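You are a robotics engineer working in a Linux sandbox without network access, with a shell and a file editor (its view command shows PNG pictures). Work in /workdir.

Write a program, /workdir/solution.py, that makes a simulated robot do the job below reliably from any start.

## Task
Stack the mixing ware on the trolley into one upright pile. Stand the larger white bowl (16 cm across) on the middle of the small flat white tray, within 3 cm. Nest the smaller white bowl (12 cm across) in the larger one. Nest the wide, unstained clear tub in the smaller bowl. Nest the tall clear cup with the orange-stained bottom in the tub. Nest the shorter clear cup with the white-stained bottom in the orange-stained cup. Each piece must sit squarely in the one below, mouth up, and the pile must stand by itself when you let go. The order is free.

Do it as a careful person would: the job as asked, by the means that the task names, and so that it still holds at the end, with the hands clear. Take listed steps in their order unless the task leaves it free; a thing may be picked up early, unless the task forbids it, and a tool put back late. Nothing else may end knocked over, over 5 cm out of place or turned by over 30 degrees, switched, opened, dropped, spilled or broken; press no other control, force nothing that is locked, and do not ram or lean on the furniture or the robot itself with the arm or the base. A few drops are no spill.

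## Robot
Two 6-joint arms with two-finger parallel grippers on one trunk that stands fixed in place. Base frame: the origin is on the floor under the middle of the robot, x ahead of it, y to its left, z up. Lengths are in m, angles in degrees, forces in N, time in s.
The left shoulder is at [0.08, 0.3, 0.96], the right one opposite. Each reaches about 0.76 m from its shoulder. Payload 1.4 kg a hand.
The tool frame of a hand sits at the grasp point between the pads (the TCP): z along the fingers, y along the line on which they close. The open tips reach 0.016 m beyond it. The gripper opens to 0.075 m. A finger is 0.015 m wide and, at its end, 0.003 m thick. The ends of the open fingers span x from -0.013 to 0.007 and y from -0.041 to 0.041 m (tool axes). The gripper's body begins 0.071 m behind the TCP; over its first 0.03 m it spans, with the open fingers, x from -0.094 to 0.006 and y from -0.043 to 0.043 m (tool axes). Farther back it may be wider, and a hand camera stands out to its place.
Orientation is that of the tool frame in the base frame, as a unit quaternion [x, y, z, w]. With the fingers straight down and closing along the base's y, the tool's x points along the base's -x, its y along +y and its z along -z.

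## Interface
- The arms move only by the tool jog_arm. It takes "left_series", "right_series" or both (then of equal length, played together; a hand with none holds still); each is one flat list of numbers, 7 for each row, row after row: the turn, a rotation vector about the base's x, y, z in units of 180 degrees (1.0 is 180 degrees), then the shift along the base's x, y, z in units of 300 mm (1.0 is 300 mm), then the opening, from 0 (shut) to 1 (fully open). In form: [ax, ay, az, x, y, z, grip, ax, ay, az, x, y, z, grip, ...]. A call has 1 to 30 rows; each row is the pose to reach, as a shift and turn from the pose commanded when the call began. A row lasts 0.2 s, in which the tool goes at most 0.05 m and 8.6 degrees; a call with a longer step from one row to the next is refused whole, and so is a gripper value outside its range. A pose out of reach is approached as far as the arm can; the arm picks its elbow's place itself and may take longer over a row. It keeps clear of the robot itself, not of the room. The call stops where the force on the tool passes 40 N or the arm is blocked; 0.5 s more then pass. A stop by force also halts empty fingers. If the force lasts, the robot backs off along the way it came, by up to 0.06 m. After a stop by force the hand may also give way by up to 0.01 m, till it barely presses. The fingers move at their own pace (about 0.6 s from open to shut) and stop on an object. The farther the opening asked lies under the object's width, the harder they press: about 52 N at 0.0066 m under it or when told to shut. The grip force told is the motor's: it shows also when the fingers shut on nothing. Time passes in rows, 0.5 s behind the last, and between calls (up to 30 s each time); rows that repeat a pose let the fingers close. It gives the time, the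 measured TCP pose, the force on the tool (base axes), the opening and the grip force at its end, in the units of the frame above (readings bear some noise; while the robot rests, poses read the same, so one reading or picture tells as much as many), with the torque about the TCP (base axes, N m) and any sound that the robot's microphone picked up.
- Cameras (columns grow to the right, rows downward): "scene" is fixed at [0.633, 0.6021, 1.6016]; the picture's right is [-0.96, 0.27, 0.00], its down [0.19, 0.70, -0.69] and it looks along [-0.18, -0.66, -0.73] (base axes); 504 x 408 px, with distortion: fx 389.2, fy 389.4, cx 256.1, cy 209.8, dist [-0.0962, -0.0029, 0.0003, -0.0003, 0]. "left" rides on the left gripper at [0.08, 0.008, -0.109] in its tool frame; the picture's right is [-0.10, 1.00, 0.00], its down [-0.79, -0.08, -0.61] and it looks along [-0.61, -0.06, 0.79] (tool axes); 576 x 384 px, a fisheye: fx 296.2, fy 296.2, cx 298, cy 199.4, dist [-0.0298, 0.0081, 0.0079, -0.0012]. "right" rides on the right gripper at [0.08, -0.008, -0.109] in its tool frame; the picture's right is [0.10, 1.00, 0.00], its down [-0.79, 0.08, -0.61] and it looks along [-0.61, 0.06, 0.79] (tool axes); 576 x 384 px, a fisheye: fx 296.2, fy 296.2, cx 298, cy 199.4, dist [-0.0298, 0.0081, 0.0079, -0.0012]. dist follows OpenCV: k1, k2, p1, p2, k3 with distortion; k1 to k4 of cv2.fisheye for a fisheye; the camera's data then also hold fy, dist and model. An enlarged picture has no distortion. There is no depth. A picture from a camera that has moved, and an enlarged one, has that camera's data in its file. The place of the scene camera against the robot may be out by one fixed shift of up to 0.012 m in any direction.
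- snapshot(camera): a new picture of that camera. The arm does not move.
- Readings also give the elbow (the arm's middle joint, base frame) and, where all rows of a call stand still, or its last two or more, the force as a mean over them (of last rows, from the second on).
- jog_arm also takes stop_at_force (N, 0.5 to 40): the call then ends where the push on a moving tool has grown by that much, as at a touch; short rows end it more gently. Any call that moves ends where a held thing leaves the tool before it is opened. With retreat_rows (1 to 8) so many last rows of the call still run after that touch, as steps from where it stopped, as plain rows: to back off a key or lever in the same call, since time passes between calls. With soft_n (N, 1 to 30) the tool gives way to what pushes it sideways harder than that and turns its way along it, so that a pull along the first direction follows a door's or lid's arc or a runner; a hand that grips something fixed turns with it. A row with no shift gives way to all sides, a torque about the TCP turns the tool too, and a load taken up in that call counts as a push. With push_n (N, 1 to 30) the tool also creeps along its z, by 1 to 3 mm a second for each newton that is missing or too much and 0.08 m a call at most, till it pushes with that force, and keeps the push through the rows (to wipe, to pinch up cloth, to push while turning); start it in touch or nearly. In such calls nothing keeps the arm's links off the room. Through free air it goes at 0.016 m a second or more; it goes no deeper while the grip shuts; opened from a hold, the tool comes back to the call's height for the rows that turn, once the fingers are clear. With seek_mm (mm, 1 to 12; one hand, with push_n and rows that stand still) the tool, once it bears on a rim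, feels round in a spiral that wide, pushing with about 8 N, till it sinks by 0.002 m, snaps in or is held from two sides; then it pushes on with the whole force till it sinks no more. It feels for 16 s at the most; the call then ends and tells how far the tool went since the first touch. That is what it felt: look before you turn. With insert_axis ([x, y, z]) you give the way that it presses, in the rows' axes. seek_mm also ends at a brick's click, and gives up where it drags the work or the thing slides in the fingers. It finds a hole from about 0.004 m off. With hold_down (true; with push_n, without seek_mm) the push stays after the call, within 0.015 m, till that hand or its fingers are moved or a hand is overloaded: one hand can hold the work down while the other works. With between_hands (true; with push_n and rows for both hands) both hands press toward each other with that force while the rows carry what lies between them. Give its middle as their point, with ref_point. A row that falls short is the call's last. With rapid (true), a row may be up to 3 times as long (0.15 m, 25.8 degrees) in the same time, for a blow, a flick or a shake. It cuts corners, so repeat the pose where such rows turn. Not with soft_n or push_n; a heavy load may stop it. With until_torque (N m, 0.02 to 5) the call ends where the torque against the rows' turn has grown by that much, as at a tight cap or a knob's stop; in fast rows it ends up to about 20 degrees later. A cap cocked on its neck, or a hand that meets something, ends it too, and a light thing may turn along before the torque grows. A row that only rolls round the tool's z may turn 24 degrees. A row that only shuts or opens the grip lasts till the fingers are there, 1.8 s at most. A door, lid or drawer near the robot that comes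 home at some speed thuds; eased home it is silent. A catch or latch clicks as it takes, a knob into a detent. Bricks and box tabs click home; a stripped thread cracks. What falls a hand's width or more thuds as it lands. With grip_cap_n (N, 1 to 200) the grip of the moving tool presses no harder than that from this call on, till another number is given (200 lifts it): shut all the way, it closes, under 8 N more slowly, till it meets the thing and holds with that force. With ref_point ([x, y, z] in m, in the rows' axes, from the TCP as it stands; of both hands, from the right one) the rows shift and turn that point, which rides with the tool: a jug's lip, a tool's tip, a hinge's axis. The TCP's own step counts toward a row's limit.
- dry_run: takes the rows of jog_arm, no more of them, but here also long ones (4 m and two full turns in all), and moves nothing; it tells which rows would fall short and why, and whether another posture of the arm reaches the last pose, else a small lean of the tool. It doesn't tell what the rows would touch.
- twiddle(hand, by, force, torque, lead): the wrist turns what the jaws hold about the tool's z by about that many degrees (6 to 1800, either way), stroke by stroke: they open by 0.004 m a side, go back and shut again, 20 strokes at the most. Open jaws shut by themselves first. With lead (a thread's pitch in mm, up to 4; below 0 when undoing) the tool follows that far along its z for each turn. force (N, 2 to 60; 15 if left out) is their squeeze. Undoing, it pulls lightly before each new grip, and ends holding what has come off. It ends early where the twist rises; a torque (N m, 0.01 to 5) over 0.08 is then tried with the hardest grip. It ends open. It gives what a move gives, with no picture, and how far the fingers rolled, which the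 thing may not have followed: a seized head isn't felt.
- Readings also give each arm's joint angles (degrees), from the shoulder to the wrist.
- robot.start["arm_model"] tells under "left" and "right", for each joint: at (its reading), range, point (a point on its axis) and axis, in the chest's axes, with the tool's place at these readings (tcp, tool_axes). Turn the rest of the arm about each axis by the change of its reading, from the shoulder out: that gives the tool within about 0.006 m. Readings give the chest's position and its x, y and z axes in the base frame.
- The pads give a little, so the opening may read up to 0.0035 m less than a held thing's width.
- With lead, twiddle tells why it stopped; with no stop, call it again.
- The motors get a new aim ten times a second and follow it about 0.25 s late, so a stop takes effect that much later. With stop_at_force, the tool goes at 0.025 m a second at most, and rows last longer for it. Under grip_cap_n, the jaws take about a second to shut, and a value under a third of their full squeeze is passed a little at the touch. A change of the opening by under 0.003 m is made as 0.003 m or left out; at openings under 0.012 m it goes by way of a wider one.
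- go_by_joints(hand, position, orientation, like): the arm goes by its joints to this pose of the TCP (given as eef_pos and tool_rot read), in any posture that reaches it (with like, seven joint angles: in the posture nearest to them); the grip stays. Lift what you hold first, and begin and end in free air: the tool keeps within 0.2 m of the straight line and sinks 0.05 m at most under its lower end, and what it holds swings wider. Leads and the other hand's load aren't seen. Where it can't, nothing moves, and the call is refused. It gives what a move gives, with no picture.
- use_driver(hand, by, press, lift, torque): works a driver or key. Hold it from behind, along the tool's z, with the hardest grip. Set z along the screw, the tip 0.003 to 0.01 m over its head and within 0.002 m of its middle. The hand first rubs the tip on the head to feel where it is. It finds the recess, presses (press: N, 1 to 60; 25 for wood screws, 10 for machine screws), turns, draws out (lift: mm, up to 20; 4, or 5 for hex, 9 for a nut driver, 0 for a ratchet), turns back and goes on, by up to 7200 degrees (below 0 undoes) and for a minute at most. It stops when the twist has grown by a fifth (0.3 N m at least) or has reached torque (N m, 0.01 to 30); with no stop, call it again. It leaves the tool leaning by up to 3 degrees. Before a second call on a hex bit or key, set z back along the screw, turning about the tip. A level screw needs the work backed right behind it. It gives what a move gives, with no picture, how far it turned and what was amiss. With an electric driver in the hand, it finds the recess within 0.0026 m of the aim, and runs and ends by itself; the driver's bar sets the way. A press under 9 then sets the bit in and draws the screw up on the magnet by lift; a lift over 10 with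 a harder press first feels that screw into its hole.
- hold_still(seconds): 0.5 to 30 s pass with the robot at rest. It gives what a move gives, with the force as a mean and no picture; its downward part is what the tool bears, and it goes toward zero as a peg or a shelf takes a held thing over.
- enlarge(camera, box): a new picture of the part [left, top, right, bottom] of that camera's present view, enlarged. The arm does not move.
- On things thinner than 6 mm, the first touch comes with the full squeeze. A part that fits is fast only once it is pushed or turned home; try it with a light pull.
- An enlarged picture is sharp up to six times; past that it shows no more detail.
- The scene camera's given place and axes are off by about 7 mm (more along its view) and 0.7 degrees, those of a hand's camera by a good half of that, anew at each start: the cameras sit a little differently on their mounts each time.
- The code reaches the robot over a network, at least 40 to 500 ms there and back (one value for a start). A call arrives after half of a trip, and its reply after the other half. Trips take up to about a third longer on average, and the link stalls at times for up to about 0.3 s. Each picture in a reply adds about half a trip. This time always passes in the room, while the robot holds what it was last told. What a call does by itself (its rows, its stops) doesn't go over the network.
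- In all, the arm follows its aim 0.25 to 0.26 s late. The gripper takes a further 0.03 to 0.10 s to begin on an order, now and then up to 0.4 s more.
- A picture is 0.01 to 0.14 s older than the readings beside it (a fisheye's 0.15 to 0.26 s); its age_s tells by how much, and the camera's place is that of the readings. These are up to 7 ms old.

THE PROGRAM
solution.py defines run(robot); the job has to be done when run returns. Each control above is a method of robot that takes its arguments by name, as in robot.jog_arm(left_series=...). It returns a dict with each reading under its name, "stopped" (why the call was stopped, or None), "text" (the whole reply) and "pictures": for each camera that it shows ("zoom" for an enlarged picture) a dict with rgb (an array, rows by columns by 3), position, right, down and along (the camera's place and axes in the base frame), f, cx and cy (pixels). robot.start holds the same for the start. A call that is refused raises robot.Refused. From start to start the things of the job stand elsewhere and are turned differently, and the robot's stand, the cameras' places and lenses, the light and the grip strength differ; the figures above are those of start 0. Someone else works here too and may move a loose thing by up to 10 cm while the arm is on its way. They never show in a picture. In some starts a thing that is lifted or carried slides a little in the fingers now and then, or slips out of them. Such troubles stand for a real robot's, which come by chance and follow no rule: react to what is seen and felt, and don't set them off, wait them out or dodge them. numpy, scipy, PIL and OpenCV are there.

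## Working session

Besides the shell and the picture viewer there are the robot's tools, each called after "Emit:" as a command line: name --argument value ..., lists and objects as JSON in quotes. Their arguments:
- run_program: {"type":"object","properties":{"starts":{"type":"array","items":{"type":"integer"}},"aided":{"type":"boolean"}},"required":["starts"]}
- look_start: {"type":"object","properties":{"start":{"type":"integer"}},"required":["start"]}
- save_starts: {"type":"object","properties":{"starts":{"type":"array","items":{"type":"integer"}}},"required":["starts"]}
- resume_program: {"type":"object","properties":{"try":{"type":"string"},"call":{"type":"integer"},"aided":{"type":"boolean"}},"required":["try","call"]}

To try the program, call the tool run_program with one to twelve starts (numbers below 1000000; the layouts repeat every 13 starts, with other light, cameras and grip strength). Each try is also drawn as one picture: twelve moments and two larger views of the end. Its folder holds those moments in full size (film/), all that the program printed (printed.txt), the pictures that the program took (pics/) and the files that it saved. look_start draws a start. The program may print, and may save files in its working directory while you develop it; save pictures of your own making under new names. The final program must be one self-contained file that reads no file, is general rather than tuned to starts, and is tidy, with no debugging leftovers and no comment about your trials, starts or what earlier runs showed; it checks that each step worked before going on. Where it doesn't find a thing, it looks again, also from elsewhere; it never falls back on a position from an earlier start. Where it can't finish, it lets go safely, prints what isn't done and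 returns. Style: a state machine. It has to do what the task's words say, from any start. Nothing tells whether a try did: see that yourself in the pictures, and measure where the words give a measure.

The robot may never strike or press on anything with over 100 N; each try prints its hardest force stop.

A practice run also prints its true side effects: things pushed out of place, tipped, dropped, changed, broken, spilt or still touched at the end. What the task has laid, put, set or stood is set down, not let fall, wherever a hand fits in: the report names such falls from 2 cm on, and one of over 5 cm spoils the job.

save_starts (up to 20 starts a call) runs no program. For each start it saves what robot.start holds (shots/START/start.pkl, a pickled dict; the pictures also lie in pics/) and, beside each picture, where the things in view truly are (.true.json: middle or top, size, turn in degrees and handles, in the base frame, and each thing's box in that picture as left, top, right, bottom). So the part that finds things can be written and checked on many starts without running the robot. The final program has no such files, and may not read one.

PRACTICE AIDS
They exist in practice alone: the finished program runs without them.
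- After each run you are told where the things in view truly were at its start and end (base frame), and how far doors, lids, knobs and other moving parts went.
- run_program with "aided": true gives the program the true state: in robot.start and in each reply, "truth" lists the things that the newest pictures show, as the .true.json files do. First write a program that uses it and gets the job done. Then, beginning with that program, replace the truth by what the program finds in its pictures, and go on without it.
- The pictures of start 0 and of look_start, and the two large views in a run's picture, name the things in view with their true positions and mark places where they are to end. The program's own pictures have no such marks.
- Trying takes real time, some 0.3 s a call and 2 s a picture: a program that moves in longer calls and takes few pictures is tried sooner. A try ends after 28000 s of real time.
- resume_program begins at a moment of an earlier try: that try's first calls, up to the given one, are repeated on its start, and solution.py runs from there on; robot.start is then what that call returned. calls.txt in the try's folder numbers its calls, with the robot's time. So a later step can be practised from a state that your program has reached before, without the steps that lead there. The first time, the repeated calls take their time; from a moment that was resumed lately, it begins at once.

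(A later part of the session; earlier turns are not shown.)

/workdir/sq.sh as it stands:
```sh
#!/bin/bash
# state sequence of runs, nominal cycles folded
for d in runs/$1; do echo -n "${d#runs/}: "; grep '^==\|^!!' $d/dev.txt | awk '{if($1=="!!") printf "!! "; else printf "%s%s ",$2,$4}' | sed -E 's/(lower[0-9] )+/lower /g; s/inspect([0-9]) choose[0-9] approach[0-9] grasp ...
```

```bash
cd /workdir && cat src/d_rig.py src/c_plan.py
```

```text
# --------------------------------------------------------------- the robot

FULL_OPENING = 0.075
MOST_LAG = 0.03  # a tool that trails its command by more than this is touching something


class Setback(Exception):
    """A step did not go as it should."""


class Eye:
    """One camera."""

    def __init__(self, rig, name, carrier=None):
        self.rig, self.name = rig, name
        picture = rig.robot.start["pictures"][name]
        self.frame = Frame(camera_pose(picture))
        self.frame.hang_on(carrier)
        self.first = View(picture, self.frame)

    def view_of(self, picture):
        balls = [np.column_stack(arm_balls(arm, arm.tool.pose)[1:]) for arm in self.rig.arms if arm.eye is not self]
        opaque = [thing for thing in self.rig.known if thing.shape in OPAQUE]
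        return View(picture, self.frame, opaque, np.vstack(balls))

    def look(self):
        return self.view_of(self.rig.robot.snapshot(camera=self.name)["pictures"][self.name])

    def look_at(self, things, margin=0.025):
        """An enlarged picture of some things, or a whole one if they are not in sight."""
        pixels = np.vstack([Trace(self.first, thing, 24).pixels for thing in things])
        if len(pixels) < 5:
            return self.look()
        margin *= self.first.picture["f"] / np.linalg.norm(things[0].place - self.frame.place)
        low = np.clip(pixels.min(0) - margin, 0, self.first.size - 70)
        high = np.clip(pixels.max(0) + margin, low + 70, self.first.size)
        reply = self.rig.robot.enlarge(camera=self.name, box=[int(value) for value in (*low, *high)])
        return self.view_of(reply["pictures"]["zoom"])


class Arm:
    """One arm: its last reading, its last command and where its tool is believed to be."""

    def __init__(self, rig, name, side):
        self.name, self.side = name, side
        self.read = self.aim = self.reading(rig.robot.start)
        self.tool = Frame(self.read.copy())
        self.eye = Eye(rig, name, self.tool)
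        self.opening = self.width = FULL_OPENING
        self.home = rigid((0.26, 0.30 * side, 1.11), UP * -28 * DEG * side) @ rigid(turn=(0, 148 * DEG, 0))
        self.lookout = rigid((0.46, 0.24 * side, 1.11), UP * -10 * DEG * side) @ rigid(turn=(0, 143 * DEG, 0))

    def reading(self, reply):
        return rigid(reply[self.name + "_eef_pos"], Rotation.from_quat(reply[self.name + "_tool_rot"]).as_rotvec())

    def note(self, reply):
        read = self.reading(reply)
        self.tool.local = advanced(self.tool.local, *difference(self.read, read))
        self.read, self.width = read, reply[self.name + "_grip_width"]

    def as_read(self, poses):
        """What the readings would be with the tool truly at these poses."""
        out = poses.copy()
        out[..., :3, :3] = poses[..., :3, :3] @ self.tool.pose[:3, :3].T @ self.read[:3, :3]
        out[..., :3, 3] += self.read[:3, 3] - self.tool.place
        return out

    def is_home(self):
        return np.linalg.norm(self.tool.place - self.home[:3, 3]) < 0.04


class Rig:
    """The robot's arms and cameras, and the things that they have found."""

    def __init__(self, robot):
        self.robot = robot
        self.known = []
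        self.arms = [Arm(self, "left", 1), Arm(self, "right", -1)]
        self.scene = Eye(self, "scene")

    def play(self, courses):
        """Commands each arm's poses, one to a row."""
        for first in range(0, len(next(iter(courses.values()))), 30):
            series = {}
            for arm, poses in courses.items():
                shift, turn = difference(arm.aim, poses[first:first + 30])
                grip = np.full(len(shift), arm.opening / FULL_OPENING)
                series[arm.name + "_series"] = np.column_stack([turn / np.pi, shift / 0.3, grip]).ravel().tolist()
            reply = self.robot.jog_arm(**series)
            for arm in self.arms:
                arm.note(reply)
            for arm, poses in courses.items():
                fell_short = reply["stopped"] or any(key.startswith(arm.name + " hand out of reach") for key in reply)
                arm.aim = arm.read if fell_short else poses[:first + 30][-1]
            if reply["stopped"]:
                raise Setback(reply["stopped"])

    def follow(self, arm, corners, step):
        """Goes through tool poses, at most a step to a row."""
        poses = [arm.aim]
        for corner in arm.as_read(np.array(corners)):
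            shift, turn = difference(poses[-1], corner)
            rows = np.ceil(max(np.linalg.norm(shift) / step, np.linalg.norm(turn) / (7 * DEG), 1))
            poses.extend(between(poses[-1], corner, np.arange(1, rows + 1) / rows))
        self.play({arm: np.array(poses[1:] + poses[-1:])})

    def nudge(self, arm, goal):
        """A short, slow move that allows for the way the tool now trails its command."""
        shift, turn = difference(arm.read, arm.aim)
        part = MOST_LAG / max(np.linalg.norm(shift), MOST_LAG)
        self.follow(arm, [advanced(goal, part * shift, part * turn)], 0.012)

    def settle(self, arm, goal, within):
        """Nudges until the tool rests at the goal.  Gives how far off it stays."""
        for _ in range(5):
            shift, turn = difference(arm.tool.pose, goal)
            if np.linalg.norm(shift) < within and np.linalg.norm(turn) < max(1 * DEG, 5 * within):
                break
            self.nudge(arm, goal)
        return np.linalg.norm(goal[:3, 3] - arm.tool.place)

    def set_opening(self, arm, opening):
        arm.opening = opening
        self.play({arm: np.array([arm.aim] * 2)})


# ------------------------------------------------------------- the trolley

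# The part of a thing's outline that lies on edges when it is clearly, surely, likely or perhaps there.
CLEAR, SURE, LIKELY, FAINT = 0.75, 0.65, 0.52, 0.36
SLACK = 0.013  # how far off a measured height may be


def is_resting(thing, height, slack):
    """Whether a thing rests at a height, or on something low that lies there."""
    return -slack < thing.lowest - height < slack + 0.04


class Trolley:
    """Finds the things on the trolley and keeps track of them."""

    def __init__(self, rig):
        self.rig = rig
        self.things = {shape: Frame(shape=shape) for shape in (TRAY, BOWL, DISH, TALL, SHORT, TIN, TUB)}

    def posts(self, without=()):
        return posts_of([thing for thing in self.rig.known if thing not in without])

    def survey(self):
        """Finds what the scene camera shows, and squares that camera with the trolley's top."""
        scene = self.rig.scene
        wide = scene.look()
        sights = [(self.search(thing, scene, wide, self.standing(thing), slack=4 * SLACK), thing)
                  for thing in self.things.values()]
        sights = [(view, thing) for view, thing in sights if view]
        doubts = [Doubt(scene.frame, 0.01, 0.6 * DEG)]
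        for _, thing in sights:
            self.stand(thing, scene, TABLE_Z)
            doubts.append(Doubt(thing, (0.05, 0.05, 0), (0, 0, 2 * DEG * (thing.shape is TRAY))))
        Fit(sights, doubts).polish((6, 5, 4, 3, 3, 2, 2, 2))

    def sight_hand(self, arm, shift, turn):
        """Corrects where a tool is by what its camera shows."""
        view = arm.eye.look()
        Fit([(view, thing) for thing in self.rig.known], [Doubt(arm.tool, shift, turn)]).solve()
        return view

    @staticmethod
    def standing(thing):
        return rigid(turn=UP * np.arange(0, 180 if thing.shape is TRAY else 1, 9)[:, None] * DEG)

    @staticmethod
    def stand(thing, eye, height, level=True):
        """Slides a thing along an eye's line of sight until its foot is at a height."""
        ray = thing.middle - eye.frame.place
        thing.local = shifted(thing.pose, ray * (height - thing.place[2]) / ray[2])
        if level:
            thing.local = rigid((*thing.middle[:2], height), UP * yaw_of(thing.pose))

    def measure(self, thing, eye, pose, shift, tilt):
        """Fits a thing, from a pose on, in an enlarged picture.  Gives the support and the view."""
        thing.local = pose
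        view = eye.look_at([thing])
        turn = (tilt, tilt, 5 * DEG * (thing.shape is TRAY))
        Fit([(view, thing)], [Doubt(thing, shift, turn, thing.shape.middle)]).solve()
        return support(view, thing), view

    def measure_askew(self, thing, eye, view, height):
        """Fits a thing that may lean on something, with its lowest point at a height."""
        Fit([(view, thing)], [Doubt(thing, 0.005, (7 * DEG, 7 * DEG, 0), thing.shape.middle)]).solve()
        self.stand(thing, eye, height + thing.place[2] - thing.lowest, level=False)
        return self.measure(thing, eye, thing.pose, 0.005, 2 * DEG)

    def search(self, thing, eye, wide, orientations, height=TABLE_Z, slack=SLACK, enough=LIKELY):
        """Looks all over a picture for a thing that rests at a height.  Gives a view that shows it, or None."""
        known = self.rig.known
        taken = [other.middle[:2] for other in known
                 if other.shape is not TRAY and np.hypot(*(other.place - thing.place)[:2]) > 0.04]
        wide.opaque = [other for other in wide.opaque if other is not thing]
        best = (enough, None, thing.local)
        for pose in candidates(wide, thing.shape, shifted(orientations, UP * (height - TABLE_Z)), taken):
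            upright = lean_of(pose) < DEG
            score, view = self.measure(thing, eye, pose, 0.008, (1 if upright else 5) * DEG)
            if score > best[0] and is_resting(thing, height, slack):
                best = (score, view, thing.local)
            if thing.shape in WARE and score > FAINT and (best[0] < CLEAR or not upright):
                score, view = self.measure_askew(thing, eye, view, height)
                if score > max(SURE, best[0] - 0.02) and is_resting(thing, height, slack):
                    best = (score, view, thing.local)
            if best[0] > max(SURE, enough):
                break
        _, view, thing.local = best
        if view and thing not in known:
            known.append(thing)
        return view

    def confirm(self, thing, eyes, pose, enough=LIKELY, shift=0.005, tilt=2 * DEG):
        """The first eye that sees a thing at or near a pose, or None."""
        before = thing.local
        for eye in eyes:
            score, _ = self.measure(thing, eye, pose, shift, tilt)
            if score > enough and abs(thing.place[2] - pose[2, 3]) < SLACK:
                return eye
        thing.local = before
        return None

    def locate(self, thing, eyes, height=TABLE_Z):
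        """Finds a thing where it was, or else standing at a height or lying anywhere.  Tells whether it did."""
        eye = thing in self.rig.known and self.confirm(thing, eyes[:1], thing.pose, (LIKELY + SURE) / 2)
        ways = [self.standing(thing)]
        if height == TABLE_Z and thing.shape in (TUB, TALL, SHORT):
            ways.append(thing.shape.lying())
        for way in ways:
            eye = eye or next((each for each in eyes if self.search(thing, each, each.look(), way, height)), None)
        if eye and lean_of(thing.pose) < 4 * DEG and abs(thing.place[2] - height) < 0.008:
            self.stand(thing, eye, height, level=height == TABLE_Z)
        return bool(eye)


# ---------------------------------------------------------------- planning

# Balls (x, y, z, radius) in the tool's frame that cover the fingers, then the gripper and its camera.
FINGER_BALLS = np.array([(x, side * y, z, r) for side in (1, -1)
                         for x, y, z, r in ((0, 0.020, 0.008, 0.008), (-0.010, 0.022, -0.015, 0.015))])
HAND_BALLS = np.array([(x, side * y, z, r) for side in (1, -1)
                       for x, y, z, r in ((-0.025, 0.026, -0.048, 0.024), (-0.015, 0.034, -0.085, 0.026),
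                                          (-0.070, 0.034, -0.085, 0.026))]
                      + [(-0.044, 0, -0.125, 0.040), (-0.044, 0, -0.167, 0.040),
                         (0.035, 0, -0.118, 0.014), (0.060, 0, -0.115, 0.014), (0.085, 0, -0.113, 0.020)])
# The backs of the fingers' ends when they are just open enough to pass over a rim.
FINGER_BACKS = np.array([(0, side * y, z) for side in (1, -1) for y, z in ((0.013, 0.014), (0.015, 0.0))])
# The outline (x, z) of a pad, and the length of it that lies flat enough on a round wall.
PAD_OUTLINE = np.vstack([np.linspace((0.006, -0.03), (0.006, 0.0155), 24),
                         np.linspace((-0.0064, 0.0136), (-0.0283, -0.0158), 18)])
LONGEST_BITE = 0.036
# The wrist in the tool's frame, and the lengths of the arm's links.
WRIST = np.array([-0.044, 0.0, -0.1665])
UPPER_ARM, FOREARM, WRIST_LINK = 0.264, 0.2522, 0.074
BRUSHES = (0.11, 0.222, 0.045, 0.088)  # the cone that they fill above their tin
CLUTTER = 0.015                        # the height of the flat things that lie about
BARRED = 100                           # the cost of what cannot be done


def posture(side, poses):
    """For tool poses: the strain on the arm, and balls that cover its links."""
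    tool_x, tool_z = poses[..., :3, 0], poses[..., :3, 2]
    wrist = apply(poses, WRIST[None])[..., 0, :]
    root = np.array([0.06, 0.3 * side, 0.96])
    out = unit((wrist - root) * (1, 1, 0))
    shoulder = root + 0.02 * out
    swing = np.arcsin(np.clip((tool_z * np.cross(UP, out)).sum(-1), -1, 1))
    pitch = np.arctan2((tool_z * out).sum(-1), -tool_z[..., 2])
    sin, cos = np.sin(pitch)[..., None], np.cos(pitch)[..., None]
    front = out * cos + UP * sin
    roll = np.arctan2(-(np.cross(front, tool_x) * tool_z).sum(-1), -(front * tool_x).sum(-1))
    knuckle = wrist - WRIST_LINK * (out * sin - UP * cos)
    span = np.linalg.norm(knuckle - shoulder, axis=-1)
    bend = np.arccos(np.clip((span ** 2 - UPPER_ARM ** 2 - FOREARM ** 2) / (2 * UPPER_ARM * FOREARM), -1, 1))
    lift = (np.arctan2(((knuckle - shoulder) * out).sum(-1), (knuckle - shoulder)[..., 2])
            - np.arctan2(FOREARM * np.sin(bend), UPPER_ARM + FOREARM * np.cos(bend)))
    elbow = shoulder + UPPER_ARM * (out * np.sin(lift)[..., None] + UP * np.cos(lift)[..., None])
    strain = 0.0
    for value, easy, limit in ((span, 0.485, 0.5125), (bend / DEG, 135, 155), (np.abs(roll) / DEG, 95, 115),
                               (np.abs(swing) / DEG, 45, 80), (180 - (pitch + lift + bend) / DEG, 86, 100),
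                               (np.abs(pitch) / DEG, 70, 95), (-poses[..., 0, 3], -0.24, -0.19)):
        used = np.maximum(value - easy, 0) / (limit - easy)
        strain = strain + used ** 2 + np.where(used > 1, BARRED * used, 3 * used ** 8)
    forearm = [knuckle + part * (elbow - knuckle) for part in (0, 0.25, 0.5, 0.75, 1)]
    centres = np.stack([wrist + 0.045 * front, *forearm], -2)
    return strain, centres, np.array([0.036, 0.046, 0.04, 0.04, 0.04, 0.05])


def arm_balls(arm, poses):
    """For tool poses: the strain on the arm, and centres and radii of balls that cover it up to the fingers."""
    strain, links, radii = posture(arm.side, arm.as_read(poses))
    return strain, np.concatenate([apply(poses, HAND_BALLS[:, :3]), links], -2), np.r_[HAND_BALLS[:, 3], radii]


def posts_of(things):
    """Obstacles as cones: the way into their frame, lower and upper end, lower and upper radius."""
    posts = []
    for thing in things:
        shape = thing.shape
        if shape is not TRAY:
            foot = max(shape.wall[0, 0], 0.7 * shape.radius)
            posts.append((inverse(thing.pose), 0, shape.height, foot, shape.radius))
        if shape is TIN:
            posts.append((inverse(thing.pose), *BRUSHES))
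    return posts


def gap_to(posts, centres, radii):
    """The least distance between balls (..., n, 3) and posts."""
    gap = np.full(centres.shape[:-2], np.inf)
    for inward, low, high, below, above in posts:
        x, y, z = (inward[:3, :3] @ centres.reshape(-1, 3).T + inward[:3, 3:]).reshape(3, *centres.shape[:-1])
        aside = np.hypot(x, y) - below - (above - below) * np.clip((z - low) / (high - low), 0, 1)
        beyond = np.maximum(z - high, low - z)
        distance = np.where(beyond > 0, np.hypot(np.maximum(aside, 0), beyond), np.maximum(aside, beyond))
        gap = np.minimum(gap, (distance - radii).min(-1))
    return gap


def gap_to_wall(thing, points):
    """The least distance between points (..., n, 3) and the wall of a vessel."""
    x, y, z = np.moveaxis(apply(inverse(thing.pose), points), -1, 0)
    below = np.minimum(z, thing.shape.height)
    return np.hypot(np.hypot(x, y) - thing.shape.curve(below) + 0.003, z - below).min(-1) - 0.005


def judge(arm, poses, posts, touched=(), load=None):
    """Strain and clearance at tool poses.  Only the fingers and the load may come near the touched posts."""
    strain, body, radii = arm_balls(arm, poses)
    fingers = apply(poses, FINGER_BALLS[:, :3])
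    gaps = [gap_to(posts, body, radii), gap_to(touched, body, radii) + 0.015,
            gap_to(posts, fingers, FINGER_BALLS[:, 3]),
            (body[..., 2] - radii).min(-1) - TABLE_Z - CLUTTER, fingers[..., 2].min(-1) - TABLE_Z]
    if load is not None:
        load = apply(poses, load)
        gaps += [gap_to(posts, load, 0.0), load[..., 2].min(-1) - TABLE_Z]
    return strain, np.min(gaps, axis=0)


def crowding(gap, least=0.008):
    """The cost of a clearance."""
    return (np.maximum(0.04 - gap, 0) / 0.02) ** 2 + BARRED * (gap < least) * (1 + (least - gap) / 0.01)


def pinch_poses(shape, depth):
    """Ways to pinch a vessel's rim so deep: the tool in the vessel's frame with open jaws
    and with shut ones, and how awkward each way is.

    The pads lie flat on the wall and are slanted along it; their wedge is even
    about the way down at a slant of some 20 degrees.  For more reach the open
    jaws may lean outward: the vessel then tips up into them as they shut.
    """
    sign, slant, lean = grid([1, -1], np.arange(-55, 76, 5) * DEG, np.array([0, 12, 24]) * DEG).T[..., None]
    flare = np.arctan(shape.slope(shape.height - depth / 2))
    down = -np.array([np.sin(flare), 0, np.cos(flare)])
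    y = sign * np.array([np.cos(flare), 0, -np.sin(flare)])
    level = np.cross(y, down)
    x, z = level * np.cos(slant) + down * np.sin(slant), down * np.cos(slant) - level * np.sin(slant)
    depth = np.minimum(depth, LONGEST_BITE * np.cos(slant))
    pad_x, pad_z = PAD_OUTLINE.T
    sunk, along = pad_x * np.sin(slant) + pad_z * np.cos(slant), pad_x * np.cos(slant) - pad_z * np.sin(slant)
    tip = sunk.max(1, keepdims=True)
    along = np.where(sunk > tip - depth, along, np.nan)
    middle = (np.nanmin(along, 1, keepdims=True) + np.nanmax(along, 1, keepdims=True)) / 2
    rim = np.array([shape.radius - 0.0015, 0, shape.height])
    shut = rigid(rim + (depth - tip) * down - middle * level)
    shut[:, :3, :3] = np.stack([x, y, z], -1)
    pivot = rim + depth / 2 * down
    opened = rigid(pivot, lean * (0, 1, 0)) @ rigid(-pivot) @ shut
    slant, lean = slant[:, 0] / DEG, lean[:, 0] / DEG
    return opened, shut, ((slant - 18) / 30) ** 2 + (np.maximum(slant - 55, 0) / 10) ** 2 + lean / 6


def wall_up(thing, point):
    """The way up a vessel's wall at its rim, next to a point."""
    out = unit(apply(inverse(thing.pose), point[None])[0] * (1, 1, 0))
    return thing.pose[:3, :3] @ unit(UP + thing.shape.slope(thing.shape.height - 0.01) * out)


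def find_route(arm, goal, posts, load=None):
    """Three tool poses and the goal that keep farthest from the posts, and whether that way is clear."""
    start = arm.tool.pose
    strain, gap = judge(arm, np.array([start, goal]), posts, load=load)
    least, excused = min(0.012, gap.min()) - 0.004, strain[0]
    random = np.random.default_rng(0)
    # Each corner is a part of the straight way, a shift from there and a turn.
    leaders = np.array([[[part, 0, 0, height, 0, 0, 0] for part in parts]
                        for parts in ((0.25, 0.5, 0.75), (0, 0.5, 1)) for height in (0, 0.05, 0.1, 0.16)])
    for width in (1.0, 0.8, 0.6, 0.4, 0.3, 0.2):
        noise = random.normal(size=(240, 3, 7)) * 0.7 + random.normal(size=(240, 1, 7)) * 0.7
        noise[:len(leaders)] = 0
        trials = leaders[np.arange(240) % len(leaders)] + width * noise * (0.15, 0.05, 0.05, 0.05, 0.1, 0.1, 0.2)
        corners = advanced(between(start, goal, np.clip(trials[..., 0], 0, 1)), trials[..., 1:4], trials[..., 4:])
        corners = np.insert(corners, [0, 3], [start, goal], axis=1)
        shift, turn = difference(corners[:, :-1], corners[:, 1:])
        lengths = np.linalg.norm(shift, axis=-1) + 0.1 * np.linalg.norm(turn, axis=-1)
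        strain, gap = judge(arm, between(corners[:, :-1], corners[:, 1:], np.arange(1, 9) / 8), posts, load=load)
        trouble = np.where(strain > excused, strain, np.minimum(strain, 2)) + crowding(gap, least)
        cost = ((lengths + 0.01) * (1 + 2 * trouble.mean(-1))).sum(1) + BARRED * (trouble >= BARRED).any((1, 2))
        order = np.argsort(cost)
        leaders = trials[order[:12]]
    return corners[order[0], 1:], cost[order[0]] < BARRED
```

```bash
cd /workdir && cat src/a_geom.py src/b_vision.py
```

```text
"""Stacks the mixing ware on the tray, bottom piece first.

Every piece is found by fitting its known outline to the edges in the pictures.
It is pinched by its rim, measured again in the hand, and lowered into its seat
while the cameras watch.  The job is run by the state machine in class Job.
"""
from contextlib import suppress

import cv2
import numpy as np
from scipy.spatial.transform import Rotation

TABLE_Z = 0.800
UP = np.array([0.0, 0.0, 1.0])
DEG = np.pi / 180


# ---------------------------------------------------------------- geometry

def unit(v):
    return v / np.maximum(np.linalg.norm(v, axis=-1, keepdims=True), 1e-12)


def rigid(shift=(0, 0, 0), turn=(0, 0, 0)):
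    """Poses (4 x 4) from shifts and rotation vectors; leading axes broadcast."""
    shift, turn = np.broadcast_arrays(np.asarray(shift, float), np.asarray(turn, float))
    pose = np.zeros(shift.shape[:-1] + (4, 4))
    pose[..., :3, :3] = Rotation.from_rotvec(turn.reshape(-1, 3).copy()).as_matrix().reshape(turn.shape + (3,))
    pose[..., :3, 3] = shift
    pose[..., 3, 3] = 1
    return pose


def inverse(pose):
    return np.linalg.inv(pose)


def apply(pose, points):
    return points @ np.swapaxes(pose[..., :3, :3], -1, -2) + pose[..., None, :3, 3]


def shifted(pose, shift):
    """The pose moved along the base's axes."""
    return rigid(shift) @ pose


def difference(start, goal):
    """Shift and rotation vector, in the base's axes, that lead from start to goal."""
    turn = goal[..., :3, :3] @ np.swapaxes(start[..., :3, :3], -1, -2)
    vector = Rotation.from_matrix(turn.reshape(-1, 3, 3)).as_rotvec().reshape(turn.shape[:-1])
    return goal[..., :3, 3] - start[..., :3, 3], vector


def advanced(pose, shift, turn):
    """The pose shifted, and turned about its own origin, in the base's axes."""
    out = rigid(turn=turn) @ pose
    out[..., :3, 3] = pose[..., :3, 3] + shift
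    return out


def between(start, goal, parts):
    """Poses on the straight way from start to goal; parts run from 0 to 1."""
    shift, turn = difference(start, goal)
    parts = np.asarray(parts, float)[..., None]
    return advanced(start[..., None, :, :], shift[..., None, :] * parts, turn[..., None, :] * parts)


def lean_of(pose):
    """Angle between a pose's z and the vertical."""
    return np.arccos(np.clip(pose[2, 2], -1, 1))


def yaw_of(pose):
    return np.arctan2(pose[1, 0], pose[0, 0])


def grid(*axes):
    return np.stack(np.meshgrid(*axes, indexing="ij"), -1).reshape(-1, len(axes))


class Frame:
    """A believed pose that hangs on another frame, or on the room."""

    def __init__(self, local=None, parent=None, shape=None):
        self.local = np.eye(4) if local is None else local
        self.parent = parent
        self.shape = shape

    @property
    def pose(self):
        return self.local if self.parent is None else self.parent.pose @ self.local

    @property
    def place(self):
        return self.pose[:3, 3]

    @property
    def middle(self):
        return apply(self.pose, self.shape.middle[None])[0]

    @property
    def lowest(self):
        return apply(self.pose, self.shape.hull)[:, 2].min()

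    def hang_on(self, parent):
        self.local = self.pose if parent is None else inverse(parent.pose) @ self.pose
        self.parent = parent


# ------------------------------------------------------------------ shapes

class Vessel:
    """A round thing with its origin under the middle of its foot.

    wall: (radius, height) from foot to rim.  rings: further visible circles as
    (radius, height, where seen): "outside", "inside" the mouth, or "always".
    It shows its colour over the lowest part of its height.
    """

    def __init__(self, name, wall, rings, colour, part=1.0):
        self.name, self.colour = name, colour
        self.wall = np.array(wall, float)
        self.radius, self.height = self.wall[-1]
        self.rings = [(self.radius, self.height, "always"), *rings]
        self.curve = np.polynomial.Polynomial.fit(self.wall[:, 1], self.wall[:, 0], len(wall) - 1).convert()
        self.slope = self.curve.deriv()
        self.middle = UP * self.height / 2
        self.hull = self.circles(10, np.array([0, 0.5, 1]))
        self.coloured = self.circles(8, np.array([0.1, 0.5, 0.9]) * part) * (0.75, 0.75, 1)

    def circles(self, count, parts):
        """Points round the wall at parts of its height."""
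        angle, z = grid(np.arange(count) * 2 * np.pi / count, parts * self.height).T
        return np.stack([self.curve(z) * np.cos(angle), self.curve(z) * np.sin(angle), z], -1)

    def outline(self, eye, count):
        """Points, tangents and visibility of the edges that an eye sees."""
        far = max(np.hypot(eye[0], eye[1]), 1e-6)
        angles = (np.arange(count) + 0.5) * 2 * np.pi / count
        cos, sin = np.cos(angles), np.sin(angles)
        points, tangents, seen = [], [], []
        for r, z, where in self.rings:
            points.append(np.stack([r * cos, r * sin, np.full(count, z)], -1))
            tangents.append(np.stack([-sin, cos, np.zeros(count)], -1))
            if where == "outside":
                seen.append(far * cos - r - self.slope(z) * (eye[2] - z) > 0.02 * far)
            elif where == "inside":
                part = (self.height - z) / max(eye[2] - z, 1e-6)
                seen.append(np.hypot(r * cos + (far - r * cos) * part, r * sin * (1 - part)) < self.radius - 0.002)
            else:
                seen.append(np.ones(count, bool))
        steps = int(count * self.height / (2 * np.pi * self.radius))
        z = (np.arange(steps) + 0.5) * self.height / steps
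        cos = (self.curve(z) + self.slope(z) * (eye[2] - z)) / far
        grazed = np.abs(cos) < 0.995
        if len(self.wall) > 2:
            levels = np.linspace(0.004, self.height - 0.002, 30)
            limit = np.minimum.accumulate((self.curve(levels) + self.slope(levels) * (eye[2] - levels)) / far)
            cos = np.cos(np.linspace(0.05, 1.7, count // 4))
            z, grazed = np.interp(-cos, -limit, levels), (cos < limit[0]) & (cos > limit[-1])
        cos = np.clip(cos, -0.999, 0.999)
        for side in (1, -1):
            sin = side * np.sqrt(1 - cos * cos)
            flank = np.stack([self.curve(z) * cos, self.curve(z) * sin, z], -1)
            normal = np.stack([cos, sin, -self.slope(z)], -1)
            points.append(flank)
            tangents.append(unit(np.cross(normal, np.array([far, 0, eye[2]]) - flank)))
            seen.append(grazed)
        facing = rigid(turn=UP * np.arctan2(eye[1], eye[0]))[:3, :3].T
        seen = np.concatenate(seen)
        return np.vstack(points)[seen] @ facing, np.vstack(tangents)[seen] @ facing

    def hides(self, eye, points):
        """Which points lie behind the wall or the floor for an eye above the rim."""
        levels = np.linspace(0, self.height, 6)[:, None]
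        parts = np.clip((levels - points[:, 2]) / np.maximum(eye[2] - points[:, 2], 1e-6), 0, 1)
        passed = points + parts[..., None] * (eye - points)
        inside = np.hypot(passed[..., 0], passed[..., 1]) < self.curve(np.clip(passed[..., 2], 0, self.height))
        return (points[:, 2] < self.height) & inside.any(0) & ~(inside.all(0) & (points[:, 2] > 0))

    def leaning(self):
        """Poses aslant, every way, with its lowest point on the ground and its middle over the origin."""
        tilt, way = grid(np.array([12, 24, 36, 48]) * DEG, np.arange(0, 360, 24) * DEG).T[..., None]
        poses = rigid(turn=tilt * np.hstack([np.cos(way), np.sin(way), 0 * way])) @ rigid(-self.middle)
        return shifted(poses, -UP * apply(poses, self.hull)[..., 2:].min(1))

    def lying(self):
        """Poses on its side, pointing every way, with its middle over the origin."""
        flare = np.arctan2(self.radius - self.wall[0, 0], self.height)
        pose = rigid(UP * self.wall[0, 0] * np.cos(flare), (0, np.pi / 2 - flare, 0))
        pose[0, 3] = -self.height / 2
        return rigid(turn=UP * np.arange(0, 360, 12)[:, None] * DEG) @ pose


class Lines:
    """A thing whose edges are fixed chains of straight lines."""

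    def __init__(self, name, chains, colour):
        self.name, self.colour = name, colour
        self.starts = np.vstack([np.array(chain)[:-1] for chain in chains])
        self.ends = np.vstack([np.array(chain)[1:] for chain in chains])
        self.middle = self.starts.mean(0)
        self.hull = self.starts
        self.coloured = self.middle + 0.8 * (np.vstack([self.starts, (self.starts + self.ends) / 2]) - self.middle)

    def outline(self, eye, count):
        steps = max(2, 2 * count // len(self.starts))
        parts = (np.arange(steps)[:, None, None] + 0.5) / steps
        points = self.starts + parts * (self.ends - self.starts)
        tangents = np.broadcast_to(unit(self.ends - self.starts), points.shape)
        return points.reshape(-1, 3), tangents.reshape(-1, 3)


BOWL = Vessel("larger bowl", [(0.0568, 0), (0.0795, 0.051)],
              [(0.0568, 0, "outside"), (0.0562, 0.002, "inside")], "white")
DISH = Vessel("smaller bowl", [(0.0253, 0), (0.0483, 0.015), (0.0556, 0.030), (0.060, 0.045)], [], "white")
TUB = Vessel("clear tub", [(0.0466, 0), (0.0645, 0.101)], [(0.0452, 0.0025, "always")], "grey")
TALL = Vessel("orange-stained cup", [(0.0344, 0), (0.0467, 0.140)],
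              [(0.0344, 0, "outside"), (0.0411, 0.0763, "always")], "orange", 0.2)
SHORT = Vessel("white-stained cup", [(0.0313, 0), (0.0427, 0.110)],
               [(0.0313, 0, "outside"), (0.0364, 0.049, "always")], "grey")
TIN = Vessel("brush tin", [(0.045, 0), (0.045, 0.125)], [(0.045, 0, "outside")], "black")
TRAY = Lines("tray", [[(0.1 * x, 0.07 * y, 0.008) for x, y in ((1, 1), (1, -1), (-1, -1), (-1, 1), (1, 1))]], "white")
FINGER_EDGES = [[(-0.0283, 0.0375, -0.0158), (-0.0064, 0.0375, 0.0136), (0.0054, 0.0375, 0.0154)],
                [(0.0063, 0.0402, 0.0154), (0.0061, 0.0453, -0.0114), (0.0048, 0.0544, -0.0299)]]
FINGERS = Lines("open fingers", [np.array(edge) * (1, side, 1) for edge in FINGER_EDGES for side in (1, -1)], "black")
SHORT_RIM = Lines("rim", [apply(rigid(turn=UP * np.arange(0, 361, 10)[:, None] * DEG),
                                np.array([[SHORT.radius, 0, SHORT.height]]))[:, 0]], "grey")
WARE = [BOWL, DISH, TUB, TALL, SHORT]
OPAQUE = [BOWL, DISH, TIN]


# ------------------------------------------------------------------ vision

def camera_pose(picture):
    """The pose that a picture's data give for its camera, made exactly square."""
    pose = np.eye(4)
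    axes = np.column_stack([picture["right"], picture["down"], picture["along"]])
    pose[:3, :3] = Rotation.from_matrix(axes).as_matrix()
    pose[:3, 3] = picture["position"]
    return pose


def sample(image, pixels):
    """Bilinear values of an image at pixels (..., 2); zero outside it."""
    flat = pixels.reshape(-1, pixels.shape[-2], 2).astype(np.float32)
    return cv2.remap(image, flat, None, cv2.INTER_LINEAR).reshape(*pixels.shape[:-1], -1)


def behind_balls(eye, points, centres, radii):
    """Which points are hidden from an eye by balls (..., n, 3)."""
    balls = centres - eye
    along = balls @ unit(points - eye).T
    miss = (balls ** 2).sum(-1)[..., None] - along ** 2
    return ((miss < radii[:, None] ** 2) & (along > 0) & (along < np.linalg.norm(points - eye, axis=-1))).any(-2)


class View:
    """One picture, tied to the frame of the camera that took it.

    What lies behind the opaque things, or behind the balls that stand for the arms, does not show in it.
    """

    def __init__(self, picture, camera, opaque=(), balls=np.zeros((0, 4))):
        self.picture, self.camera, self.opaque, self.balls = picture, camera, opaque, balls
        self.size = np.array(picture["rgb"].shape[1::-1])
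        lab = cv2.cvtColor(picture["rgb"].astype(np.float32) / 255, cv2.COLOR_RGB2Lab)
        self.lab = cv2.GaussianBlur(lab, (0, 0), 0.8)
        self.dx = cv2.Sobel(self.lab, -1, 1, 0, scale=1 / 8)
        self.dy = cv2.Sobel(self.lab, -1, 0, 1, scale=1 / 8)
        xx, yy, xy = (self.dx ** 2).sum(2), (self.dy ** 2).sum(2), (self.dx * self.dy).sum(2)
        self.grain = float(np.clip(np.sqrt(np.percentile(xx + yy, 25)), 0.25, 1.0))
        self.directions = np.dstack([xx - yy, 2 * xy]) / (xx + yy + (3 * self.grain) ** 2)[..., None]
        self.blurred = {}

    def pixels(self, points):
        """Where points, given in the camera's frame, appear."""
        x, y, z = points[..., 0], points[..., 1], points[..., 2]
        k = self.picture.get("dist")
        if self.picture.get("model") == "fisheye":
            r = np.hypot(x, y) + 1e-9
            angle = np.minimum(np.arctan2(r, z), 1.5)
            a2 = angle * angle
            scale = angle * (1 + a2 * (k[0] + a2 * (k[1] + a2 * (k[2] + a2 * k[3])))) / r
            u, v = x * scale, y * scale
        else:
            z = np.maximum(z, 1e-3)
            u, v = x / z, y / z
            if k is not None:
                r2 = np.minimum(u * u + v * v, 1.5)
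                scale = 1 + r2 * (k[0] + r2 * (k[1] + r2 * k[4]))
                u, v = (u * scale + 2 * k[2] * u * v + k[3] * (r2 + 2 * u * u),
                        v * scale + 2 * k[3] * u * v + k[2] * (r2 + 2 * v * v))
        f = self.picture["f"]
        return np.stack([self.picture["cx"] + f * u, self.picture["cy"] + self.picture.get("fy", f) * v], -1)

    def pixels_of(self, points):
        """Where points, given in the base frame, appear."""
        return self.pixels(apply(inverse(self.camera.pose), np.atleast_2d(points)))

    def shows(self, pixels, border=4):
        return ((pixels > border) & (pixels < self.size - 1 - border)).all(-1)

    def hidden(self, thing, local):
        """Which points of a thing are hidden by the arms or by other things."""
        eye, points = self.camera.place, apply(thing.pose, local)
        hidden = behind_balls(eye, points, self.balls[:, :3], self.balls[:, 3])
        for other in self.opaque:
            if other is not thing:
                seen = apply(inverse(other.pose), np.vstack([eye, points]))
                hidden |= other.shape.hides(seen[0], seen[1:])
        return hidden

    def agreement(self, pixels, normals, blur):
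        """How well the picture's edges run across the normals: -1 to 1 for each pixel."""
        if blur not in self.blurred:
            self.blurred[blur] = cv2.GaussianBlur(self.directions, (0, 0), blur)
        found = sample(self.blurred[blur], pixels)
        nx, ny = normals[..., 0], normals[..., 1]
        return found[..., 0] * (nx * nx - ny * ny) + found[..., 1] * 2 * nx * ny

    def nearest_edges(self, pixels, normals, reach):
        """For each pixel: the offset along its normal to the likeliest edge, and that edge's clarity."""
        offsets = np.arange(-reach - 0.5, reach + 0.51, 0.5)
        along = normals[:, ::-1] * (1, -1)
        strip = (pixels[:, None, None] + offsets[:, None, None] * normals[:, None, None]
                 + np.arange(-2, 3)[:, None] * along[:, None, None]).reshape(len(pixels), -1, 2)
        dx, dy = (sample(d, strip).reshape(len(pixels), len(offsets), 5, 3).mean(2) for d in (self.dx, self.dy))
        across = np.linalg.norm(dx * normals[:, None, :1] + dy * normals[:, None, 1:], axis=-1)
        askew = np.linalg.norm(dx * along[:, None, :1] + dy * along[:, None, 1:], axis=-1)
        clarity = np.maximum(across ** 2 - 4 * askew ** 2, 0) / (across ** 2 + (1.5 * self.grain) ** 2)
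        before, here, after = across[:, :-2], across[:, 1:-1], across[:, 2:]
        merit = ((here >= before) & (here > after)) * clarity[:, 1:-1] * here / (here + 2)
        merit = merit * np.exp(-0.5 * (offsets[1:-1] / (0.6 * reach)) ** 2)
        best = np.arange(len(pixels)), merit.argmax(1)
        bend = before[best] - 2 * here[best] + after[best] - 1e-9
        offset = offsets[1:-1][best[1]] + 0.25 * np.clip((before[best] - after[best]) / bend, -1, 1)
        return offset, (merit[best] > 0) * clarity[:, 1:-1][best]


class Trace:
    """The outline of a thing as one view should show it."""

    def __init__(self, view, thing, count):
        self.view, self.thing = view, thing
        relative = self.relative()
        local, tangents = thing.shape.outline(inverse(relative)[:3, 3], count)
        points = apply(relative, local)
        pixels = view.pixels(points)
        along = unit(view.pixels(apply(relative, local + 1e-4 * tangents)) - pixels)
        shown = view.shows(pixels) & (points[:, 2] > 0.02) & ~view.hidden(thing, local)
        self.share = shown.mean()
        self.local, self.points, self.pixels = local[shown], points[shown], pixels[shown]
        self.normals = along[shown, ::-1] * (-1, 1)

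    def relative(self):
        return inverse(self.view.camera.pose) @ self.thing.pose

    def support(self):
        """The part of the shown outline that lies on edges of the picture; less if little of it shows."""
        if not len(self.pixels):
            return 0.0
        offset, clarity = self.view.nearest_edges(self.pixels, self.normals, 2)
        return float(np.mean(clarity * (np.abs(offset) < 1.5)) * min(1, self.share / 0.4))


class Doubt:
    """How far a frame may be off: a spread for the shift along and the turn about its own axes."""

    def __init__(self, frame, shift, turn, pivot=(0, 0, 0)):
        self.frame = frame
        spread = np.r_[np.broadcast_to(shift, 3), np.broadcast_to(turn, 3)]
        self.open = spread > 0
        self.spread = spread[self.open]
        self.before, self.after = frame.local @ rigid(pivot), rigid(-np.asarray(pivot, float))

    def set(self, values):
        step = np.zeros(6)
        step[self.open] = values
        self.frame.local = self.before @ rigid(step[:3], step[3:]) @ self.after


class Fit:
    """Moves doubted frames until the outlines of things lie on the edges in the views."""

    def __init__(self, sights, doubts):
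        self.sights, self.doubts = sights, doubts
        self.spread = np.concatenate([doubt.spread for doubt in doubts])
        self.values = np.zeros(len(self.spread))
        self.random = np.random.default_rng(0)

    def set(self, values):
        ends = np.cumsum([len(doubt.spread) for doubt in self.doubts])
        for doubt, part in zip(self.doubts, np.split(values, ends[:-1])):
            doubt.set(part)

    def undo(self):
        self.values = np.zeros(len(self.spread))
        self.set(self.values)

    def linearise(self, count):
        """The traces, how their points move with each value, and how far across the outline that is."""
        traces = [Trace(view, thing, count) for view, thing in self.sights]
        traces = [trace for trace in traces if len(trace.pixels)]
        moved = []
        for step in 1e-5 * np.eye(len(self.values)):
            self.set(self.values + step)
            moved.append([apply(trace.relative(), trace.local) for trace in traces])
        self.set(self.values)
        rates, across = [], []
        for trace, points in zip(traces, map(np.array, zip(*moved))):
            rates.append((points - trace.points) / 1e-5)
            across.append(((trace.view.pixels(points) - trace.pixels) * trace.normals).sum(-1).T / 1e-5)
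        return traces, rates, across

    def search(self):
        """Coarse to fine: tries many values and keeps those whose outlines agree best."""
        for stage in range(3):
            traces, rates, across = self.linearise(36)
            if not traces:
                return
            across = np.vstack(across)
            stiffness = across.T @ across / len(across)
            if stage == 0:
                wide = np.sqrt(np.diag(stiffness) @ self.spread ** 2)
                blur = float(np.clip(np.round(wide / 5), 1, 5))
                steps = self.random.normal(size=(4000, len(self.values))) * self.spread * 1.2
                leaders = np.zeros((1, len(self.values)))
            else:
                spread = np.linalg.inv(stiffness / (0.7 * blur) ** 2 + np.diag(2 / self.spread ** 2))
                steps = self.random.multivariate_normal(0 * self.values, spread, 2000, method="cholesky")
                blur = max(1.0, np.floor(blur * 0.6))
            steps[:len(leaders)] = 0
            steps += leaders[np.arange(len(steps)) % len(leaders)]
            total = sum(trace.view.agreement(trace.view.pixels(trace.points + np.tensordot(steps, rate, 1)),
                                             trace.normals, blur).sum(1) for trace, rate in zip(traces, rates))
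            total = total / len(across) - 0.001 * (((self.values + steps) / self.spread) ** 2).sum(1)
            leaders = steps[np.argsort(-total)[:10 if stage == 0 else 4]]
            self.values = self.values + leaders[0]
            leaders = leaders - leaders[0]
            self.set(self.values)

    def polish(self, reaches=(4, 4, 3, 3, 2, 2, 2)):
        """Robust least squares on the edges next to the outlines."""
        prior = np.diag(1 / self.spread ** 2)
        for reach in reaches:
            traces, _, across = self.linearise(72)
            if not traces:
                return
            across = np.vstack(across)
            offset, clarity = np.hstack([t.view.nearest_edges(t.pixels, t.normals, reach) for t in traces])
            step = np.zeros(len(self.values))
            for _ in range(5):
                weight = clarity / (1 + ((offset - across @ step) / (0.4 * reach)) ** 2) ** 2 / 1.5 ** 2
                weighted = across.T * weight
                step = np.linalg.solve(weighted @ across + prior, weighted @ offset - prior @ self.values)
            self.values = self.values + step
            self.set(self.values)

    def solve(self):
        self.search()
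        self.polish()
        return self


def support(view, thing):
    return Trace(view, thing, 72).support()


def colour_maps(view):
    """How grey, white, black and orange each pixel is next to the trolley's wood: 0 to 1."""
    rgb = cv2.GaussianBlur(view.picture["rgb"].astype(np.float32), (0, 0), 1.0)
    warmth = (rgb[..., 0] - rgb[..., 2]) / (rgb.sum(2) + 10)
    light = view.lab[..., 0]
    wooden = (warmth > 0.16) & (light > 20)
    if wooden.mean() < 0.02:
        wooden = warmth >= np.percentile(warmth, 98)
    warmth, light = warmth / np.median(warmth[wooden]), light / np.median(light[wooden])
    black = np.clip((0.6 - light) / 0.2, 0, 1)
    return {"grey": np.clip((0.9 - warmth) / 0.25, 0, 1) * (1 - black),
            "white": np.clip((0.6 - warmth) / 0.25, 0, 1) * np.clip((light - 0.8) / 0.3, 0, 1),
            "black": black,
            "orange": np.clip((warmth - 1.15) / 0.2, 0, 1) * (1 - black)}


def candidates(view, shape, orientations, taken, count=5):
    """The poses, best first, at which a shape's outline and colour match a view.

    orientations: poses on the origin, to be shifted all over the trolley's top.
    taken: the places (x, y) of other things.
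    """
    spots = grid(np.arange(-4, 4.1) * 0.005, np.arange(-4, 4.1) * 0.005, [0])
    to_camera = inverse(view.camera.pose)
    steps = spots @ to_camera[:3, :3].T
    colour = colour_maps(view)[shape.colour]
    pixel = np.linalg.norm(view.camera.place - (0.55, 0, TABLE_Z)) / view.picture["f"]
    blur = float(np.clip(np.round(0.002 / pixel), 1, 4))
    found = []
    for tile in grid(np.arange(0.27, 0.93, 0.045), np.arange(-0.50, 0.56, 0.045), [TABLE_Z]):
        if not view.shows(view.pixels_of(tile), -15).all():
            continue
        free = np.ones(len(spots), bool)
        for place in taken:
            free &= np.linalg.norm(tile[:2] + spots[:, :2] - place, axis=1) > 0.075
        for orientation in orientations if free.any() else ():
            pose = shifted(orientation, tile)
            trace = Trace(view, Frame(pose, shape=shape), 28)
            if trace.share < 0.4:
                continue
            edges = view.agreement(view.pixels(trace.points + steps[:, None]), trace.normals, blur).mean(1)
            fill = sample(colour, view.pixels(apply(to_camera @ pose, shape.coloured) + steps[:, None])).mean((1, 2))
            scores = free * (edges * np.sqrt(trace.share) + 0.3 * fill)
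            found.append((scores.max(), shifted(pose, spots[scores.argmax()])))
    best = []
    for _, pose in sorted(found, key=lambda entry: -entry[0]):
        if all(np.linalg.norm(apply(pose - other, shape.middle[None])) > 0.025 for other in best):
            best.append(pose)
            if len(best) == count:
                break
    return best
```

```bash
cd /workdir && ./sq.sh '022*' | cut -c1-700; cat lg.py | head -30; cat src/z_dev.py | head -80
```

```text
022_start39:  inspect0 choose0 approach0 grasp0 !! recover0 withdraw0 . inspect1 choose1 approach1 grasp1 lift1 carry1 !! recover1 withdraw1 verify1 inspect1 choose1 !! recover1 withdraw1 . . . . finish5 
022_start40:  . inspect1 choose1 approach1 grasp1 lift1 carry1 !! recover1 withdraw1 verify1 . . . . finish5 
022_start42:  . inspect1 choose1 approach1 grasp1 lift1 carry1 !! recover1 withdraw1 verify1 inspect1 . . . . inspect4 choose4 approach4 grasp4 lift4 carry4 align4 lower release4 twist4 lower release4 withdraw4 verify4 finish5 
022_start43:  . inspect1 choose1 approach1 grasp1 lift1 carry1 !! recover1 withdraw1 verify1 inspect1 . . inspect1 choose1 !! recover1 withdraw1 inspect1 choose1 !! recover1 withdraw1 inspect1 choose1 !! recover1 withdraw1 inspect1 choose1 !! recover1 withdraw1 inspect1 choose1 !! recover1 withdraw1 inspect1 choose1 !! recover1 withdraw1 inspect1 give_up1 
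022_start45:  . inspect1 choose1 approach1 grasp1 lift1 carry1 !! recover1 withdraw1 verify1 inspect1 . inspect1 choose1 approach1 grasp1 lift1 carry1 align1 follow_pile1 carry1 align1 lower release1 withdraw1 verify1 . inspect3 choose3 approach3 !! recover3 withdraw3 . . finish5 
022_start46:  . inspect1 choose1 approach1 grasp1 lift1 carry1 !! recover1 withdraw1 verify1 . . . inspect4 choose4 approach4 grasp4 lift4 carry4 align4 lower release4 twist4 lower release4 withdraw4 verify4 finish5 
022_start48:  . inspect1 choose1 approach1 grasp1 lift1 carry1 !! recover1 withdraw1 verify1 . inspect3 choose3 approach3 !! recover3 withdraw3 . . finish5 
022_start50:  . inspect1 choose1 approach1 grasp1 lift1 carry1 !! recover1 withdraw1 verify1 inspect1 choose1 approach1 grasp1 lift1 carry1 align1 follow_pile1 carry1 align1 lower release1 withdraw1 verify1 . . inspect4 choose4 approach4 grasp4 lift4 carry4 align4 lower release4 twist4 lower release4 withdraw4 verify4 finish5 
import sys,re,glob
# lg.py RUN first last [regex] : compact view of dev.txt between call numbers
t=open(glob.glob(f'runs/{sys.argv[1]}')[0]+'/dev.txt').read().split('\n'); a,b=int(sys.argv[2]),int(sys.argv[3]); pat=sys.argv[4] if len(sys.argv)>4 else '.'
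n=0
for l in t:
    m=re.match(r'\s+#(\d+)',l)
    if m: n=max(n,int(m.group(1)))
    if a<=n<=b and (re.search(pat,l) or l.startswith(('==','!!'))):
        l=re.sub(r'\s+',' ',l).replace('[ ','[').replace(' ]',']').replace('cam/tool','T').replace('/1.0','').replace('. ',' ').replace('.]',']').replace(' level ',' ')
        l=re.sub(r'\(true \[.*?\] tilt','(t',l); l=re.sub(r' F \[.*?\]','',l) if len(sys.argv)<6 else l
        print(l,end=' ' if l.startswith('==') else '\n')


# ======================= DEV HOOKS (not in the final file) =======================
import pickle as _pk, time as _time, traceback as _tb
np.set_printoptions(precision=1, suppress=True, linewidth=170)
_SH={'bowl':BOWL,'dish':DISH,'tub':TUB,'tall':TALL,'short':SHORT,'tray':TRAY,'tin':TIN}
_NM={v:k for k,v in _SH.items()}; _NM[FINGERS]='fingers'; _NM[SHORT_RIM]='rim'
_LOG=[]; _TRUTH={}; _OUT=open('dev.txt','w'); _PICS=[]; _ST={'job':None,'n':0,'state':''}
def _say(*a): print(*a,file=_OUT,flush=True)
def _truth(rep):
    for o in rep.get('truth') or []:
        n={'mixing bowl':'bowl','weighing dish':'dish','clear tub':'tub','brush tin':'tin'}.get(o['name'])
        if o['name']=='mixing cup': n='tall' if max(o['size'])>0.125 else 'short'
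        if o['name']=='mixing tray' and o['size'][0]<0.25: n='tray'
        if n: _TRUTH[n]=o
class _Proxy:
    def __init__(s,r): s._r=r; s.start=r.start; s.Refused=r.Refused; _LOG.append(('start',{},r.start)); _truth(r.start)
    def __getattr__(s,k):
        f=getattr(s._r,k)
        def g(**kw):
            rep=f(**kw); _ST['n']+=1; _LOG.append((k,kw,rep)); _truth(rep)
            for p in rep.get('pictures',{}).values(): p['n']=_ST['n']
            if k=='jog_arm':
                for a in _ST['job'].rig.arms:
                    if a.name+'_series' in kw:
                        r=np.array(kw[a.name+'_series'][-7:]); sh,tu=difference(advanced(a.aim,r[3:6]*.3,r[:3]*np.pi),a.reading(rep))
                        _say('   #%d t%.1f jog %s rows %d'%(_ST['n'],rep['time'],a.name[0],len(kw[a.name+'_series'])//7),np.array(rep[a.name+'_eef_pos'])*1e3,'lag',sh*1e3,'%.1f'%np.degrees(np.linalg.norm(tu)),'F',rep[a.name+'_contact_force'],'w %.4f %.0f'%(rep[a.name+'_grip_width'],rep[a.name+'_gripper_force']),rep['stopped'] or '',*[str(v)[:70] for kk,v in rep.items() if 'out of reach' in kk or 'sound' in kk or 'hear' in kk])
            return rep
        return g
def _desc(t):
    n=_NM[t.shape]; c=apply(t.pose,t.shape.middle[None]*(t.shape is not TRAY))[0]
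    s='%s %s lean %.1f'%(n,c*1e3,np.degrees(lean_of(t.pose)))
    if n in _TRUTH: s+=' (true %s tilt %s err %s)'%(np.array(_TRUTH[n]['centre'])*1e3,_TRUTH[n]['tilt'],(c-_TRUTH[n]['centre'])*1e3)
    return s
_polish=Fit.polish
def _polish2(self,*a,**k):
    r=_polish(self,*a,**k)
    sup=[]
    if not self.sights or self.sights[0][1].shape is SHORT_RIM: return r
    for v,t in self.sights:
        tr=Trace(v,t,72)
        if len(tr.pixels)>=10 or len(self.sights)<3: sup.append('%s %.2f/%.1f'%(_NM[t.shape],tr.support(),tr.share))
    d=self.doubts[0]; who=_NM.get(d.frame.shape,'cam/tool'); x=np.zeros(6); x[d.open]=self.values[:d.open.sum()]
    v=self.sights[0][0]
    _say('   #%s fit %s in %s'%(v.picture.get('n',0),who,'scene' if v.camera.parent is None else 'hand'+('Z' if 'model' not in v.picture else '')),x[:3]*1e3,np.degrees(x[3:]),' '.join(sup),'|',_desc(self.sights[0][1]) if len({id(t) for _,t in self.sights})==1 and self.sights[0][1].shape is not FINGERS else '')
    for v in {id(w):w for w,_ in self.sights}.values():
        _PICS.append((v.picture.get('n',0),_ST['state'],[Trace(w,t,72).pixels.astype(np.float32) for w,t in self.sights if w is v],[(_NM[t.shape],t.pose.copy()) for w,t in self.sights if w is v],v.camera.pose.copy(),v.picture))
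    return r
Fit.polish=_polish2
def _wrap(name):
    f=getattr(Job,name)
    def g(self,*a,**k):
        _ST['state']=name; _say('==',name,'level',self.level)
        try: r=f(self,*a,**k)
        except Exception as e:
            _say('!! SETBACK',name,'level',self.level,repr(e)); print('SB',name,self.level,str(e)[:90]); raise
        if name=='choose' and r==self.approach:
            P=self.piece.pose@self.pinch; _say('   arm',self.arm.name,'at',P[:3,3]*1e3,'z',(P[:3,2]*100).round(),'x',(P[:3,0]*100).round())
        if name in('twist','follow_pile','look_around'): print(name,self.level)
        if name in('inspect',):
            for t in self.rig.known: _say('     ',_desc(t))
            if self.setbacks: _say('   setbacks',self.setbacks)
        return r
    g.__name__=name; setattr(Job,name,g)
for _n in _STATES: _wrap(_n)
_init=Job.__init__
def _init2(self,robot): _ST['job']=self; _init(self,robot)
Job.__init__=_init2
_run=run
def run(robot):
    t0=_time.process_time()
    try: _run(_Proxy(robot))
    except Exception: _say(_tb.format_exc()); print('CRASH',_tb.format_exc()[-300:])
    _say('level',_ST['job'].level,'cpu',_time.process_time()-t0)
    _pk.dump((_LOG,_PICS),open('log.pkl','wb'))
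```

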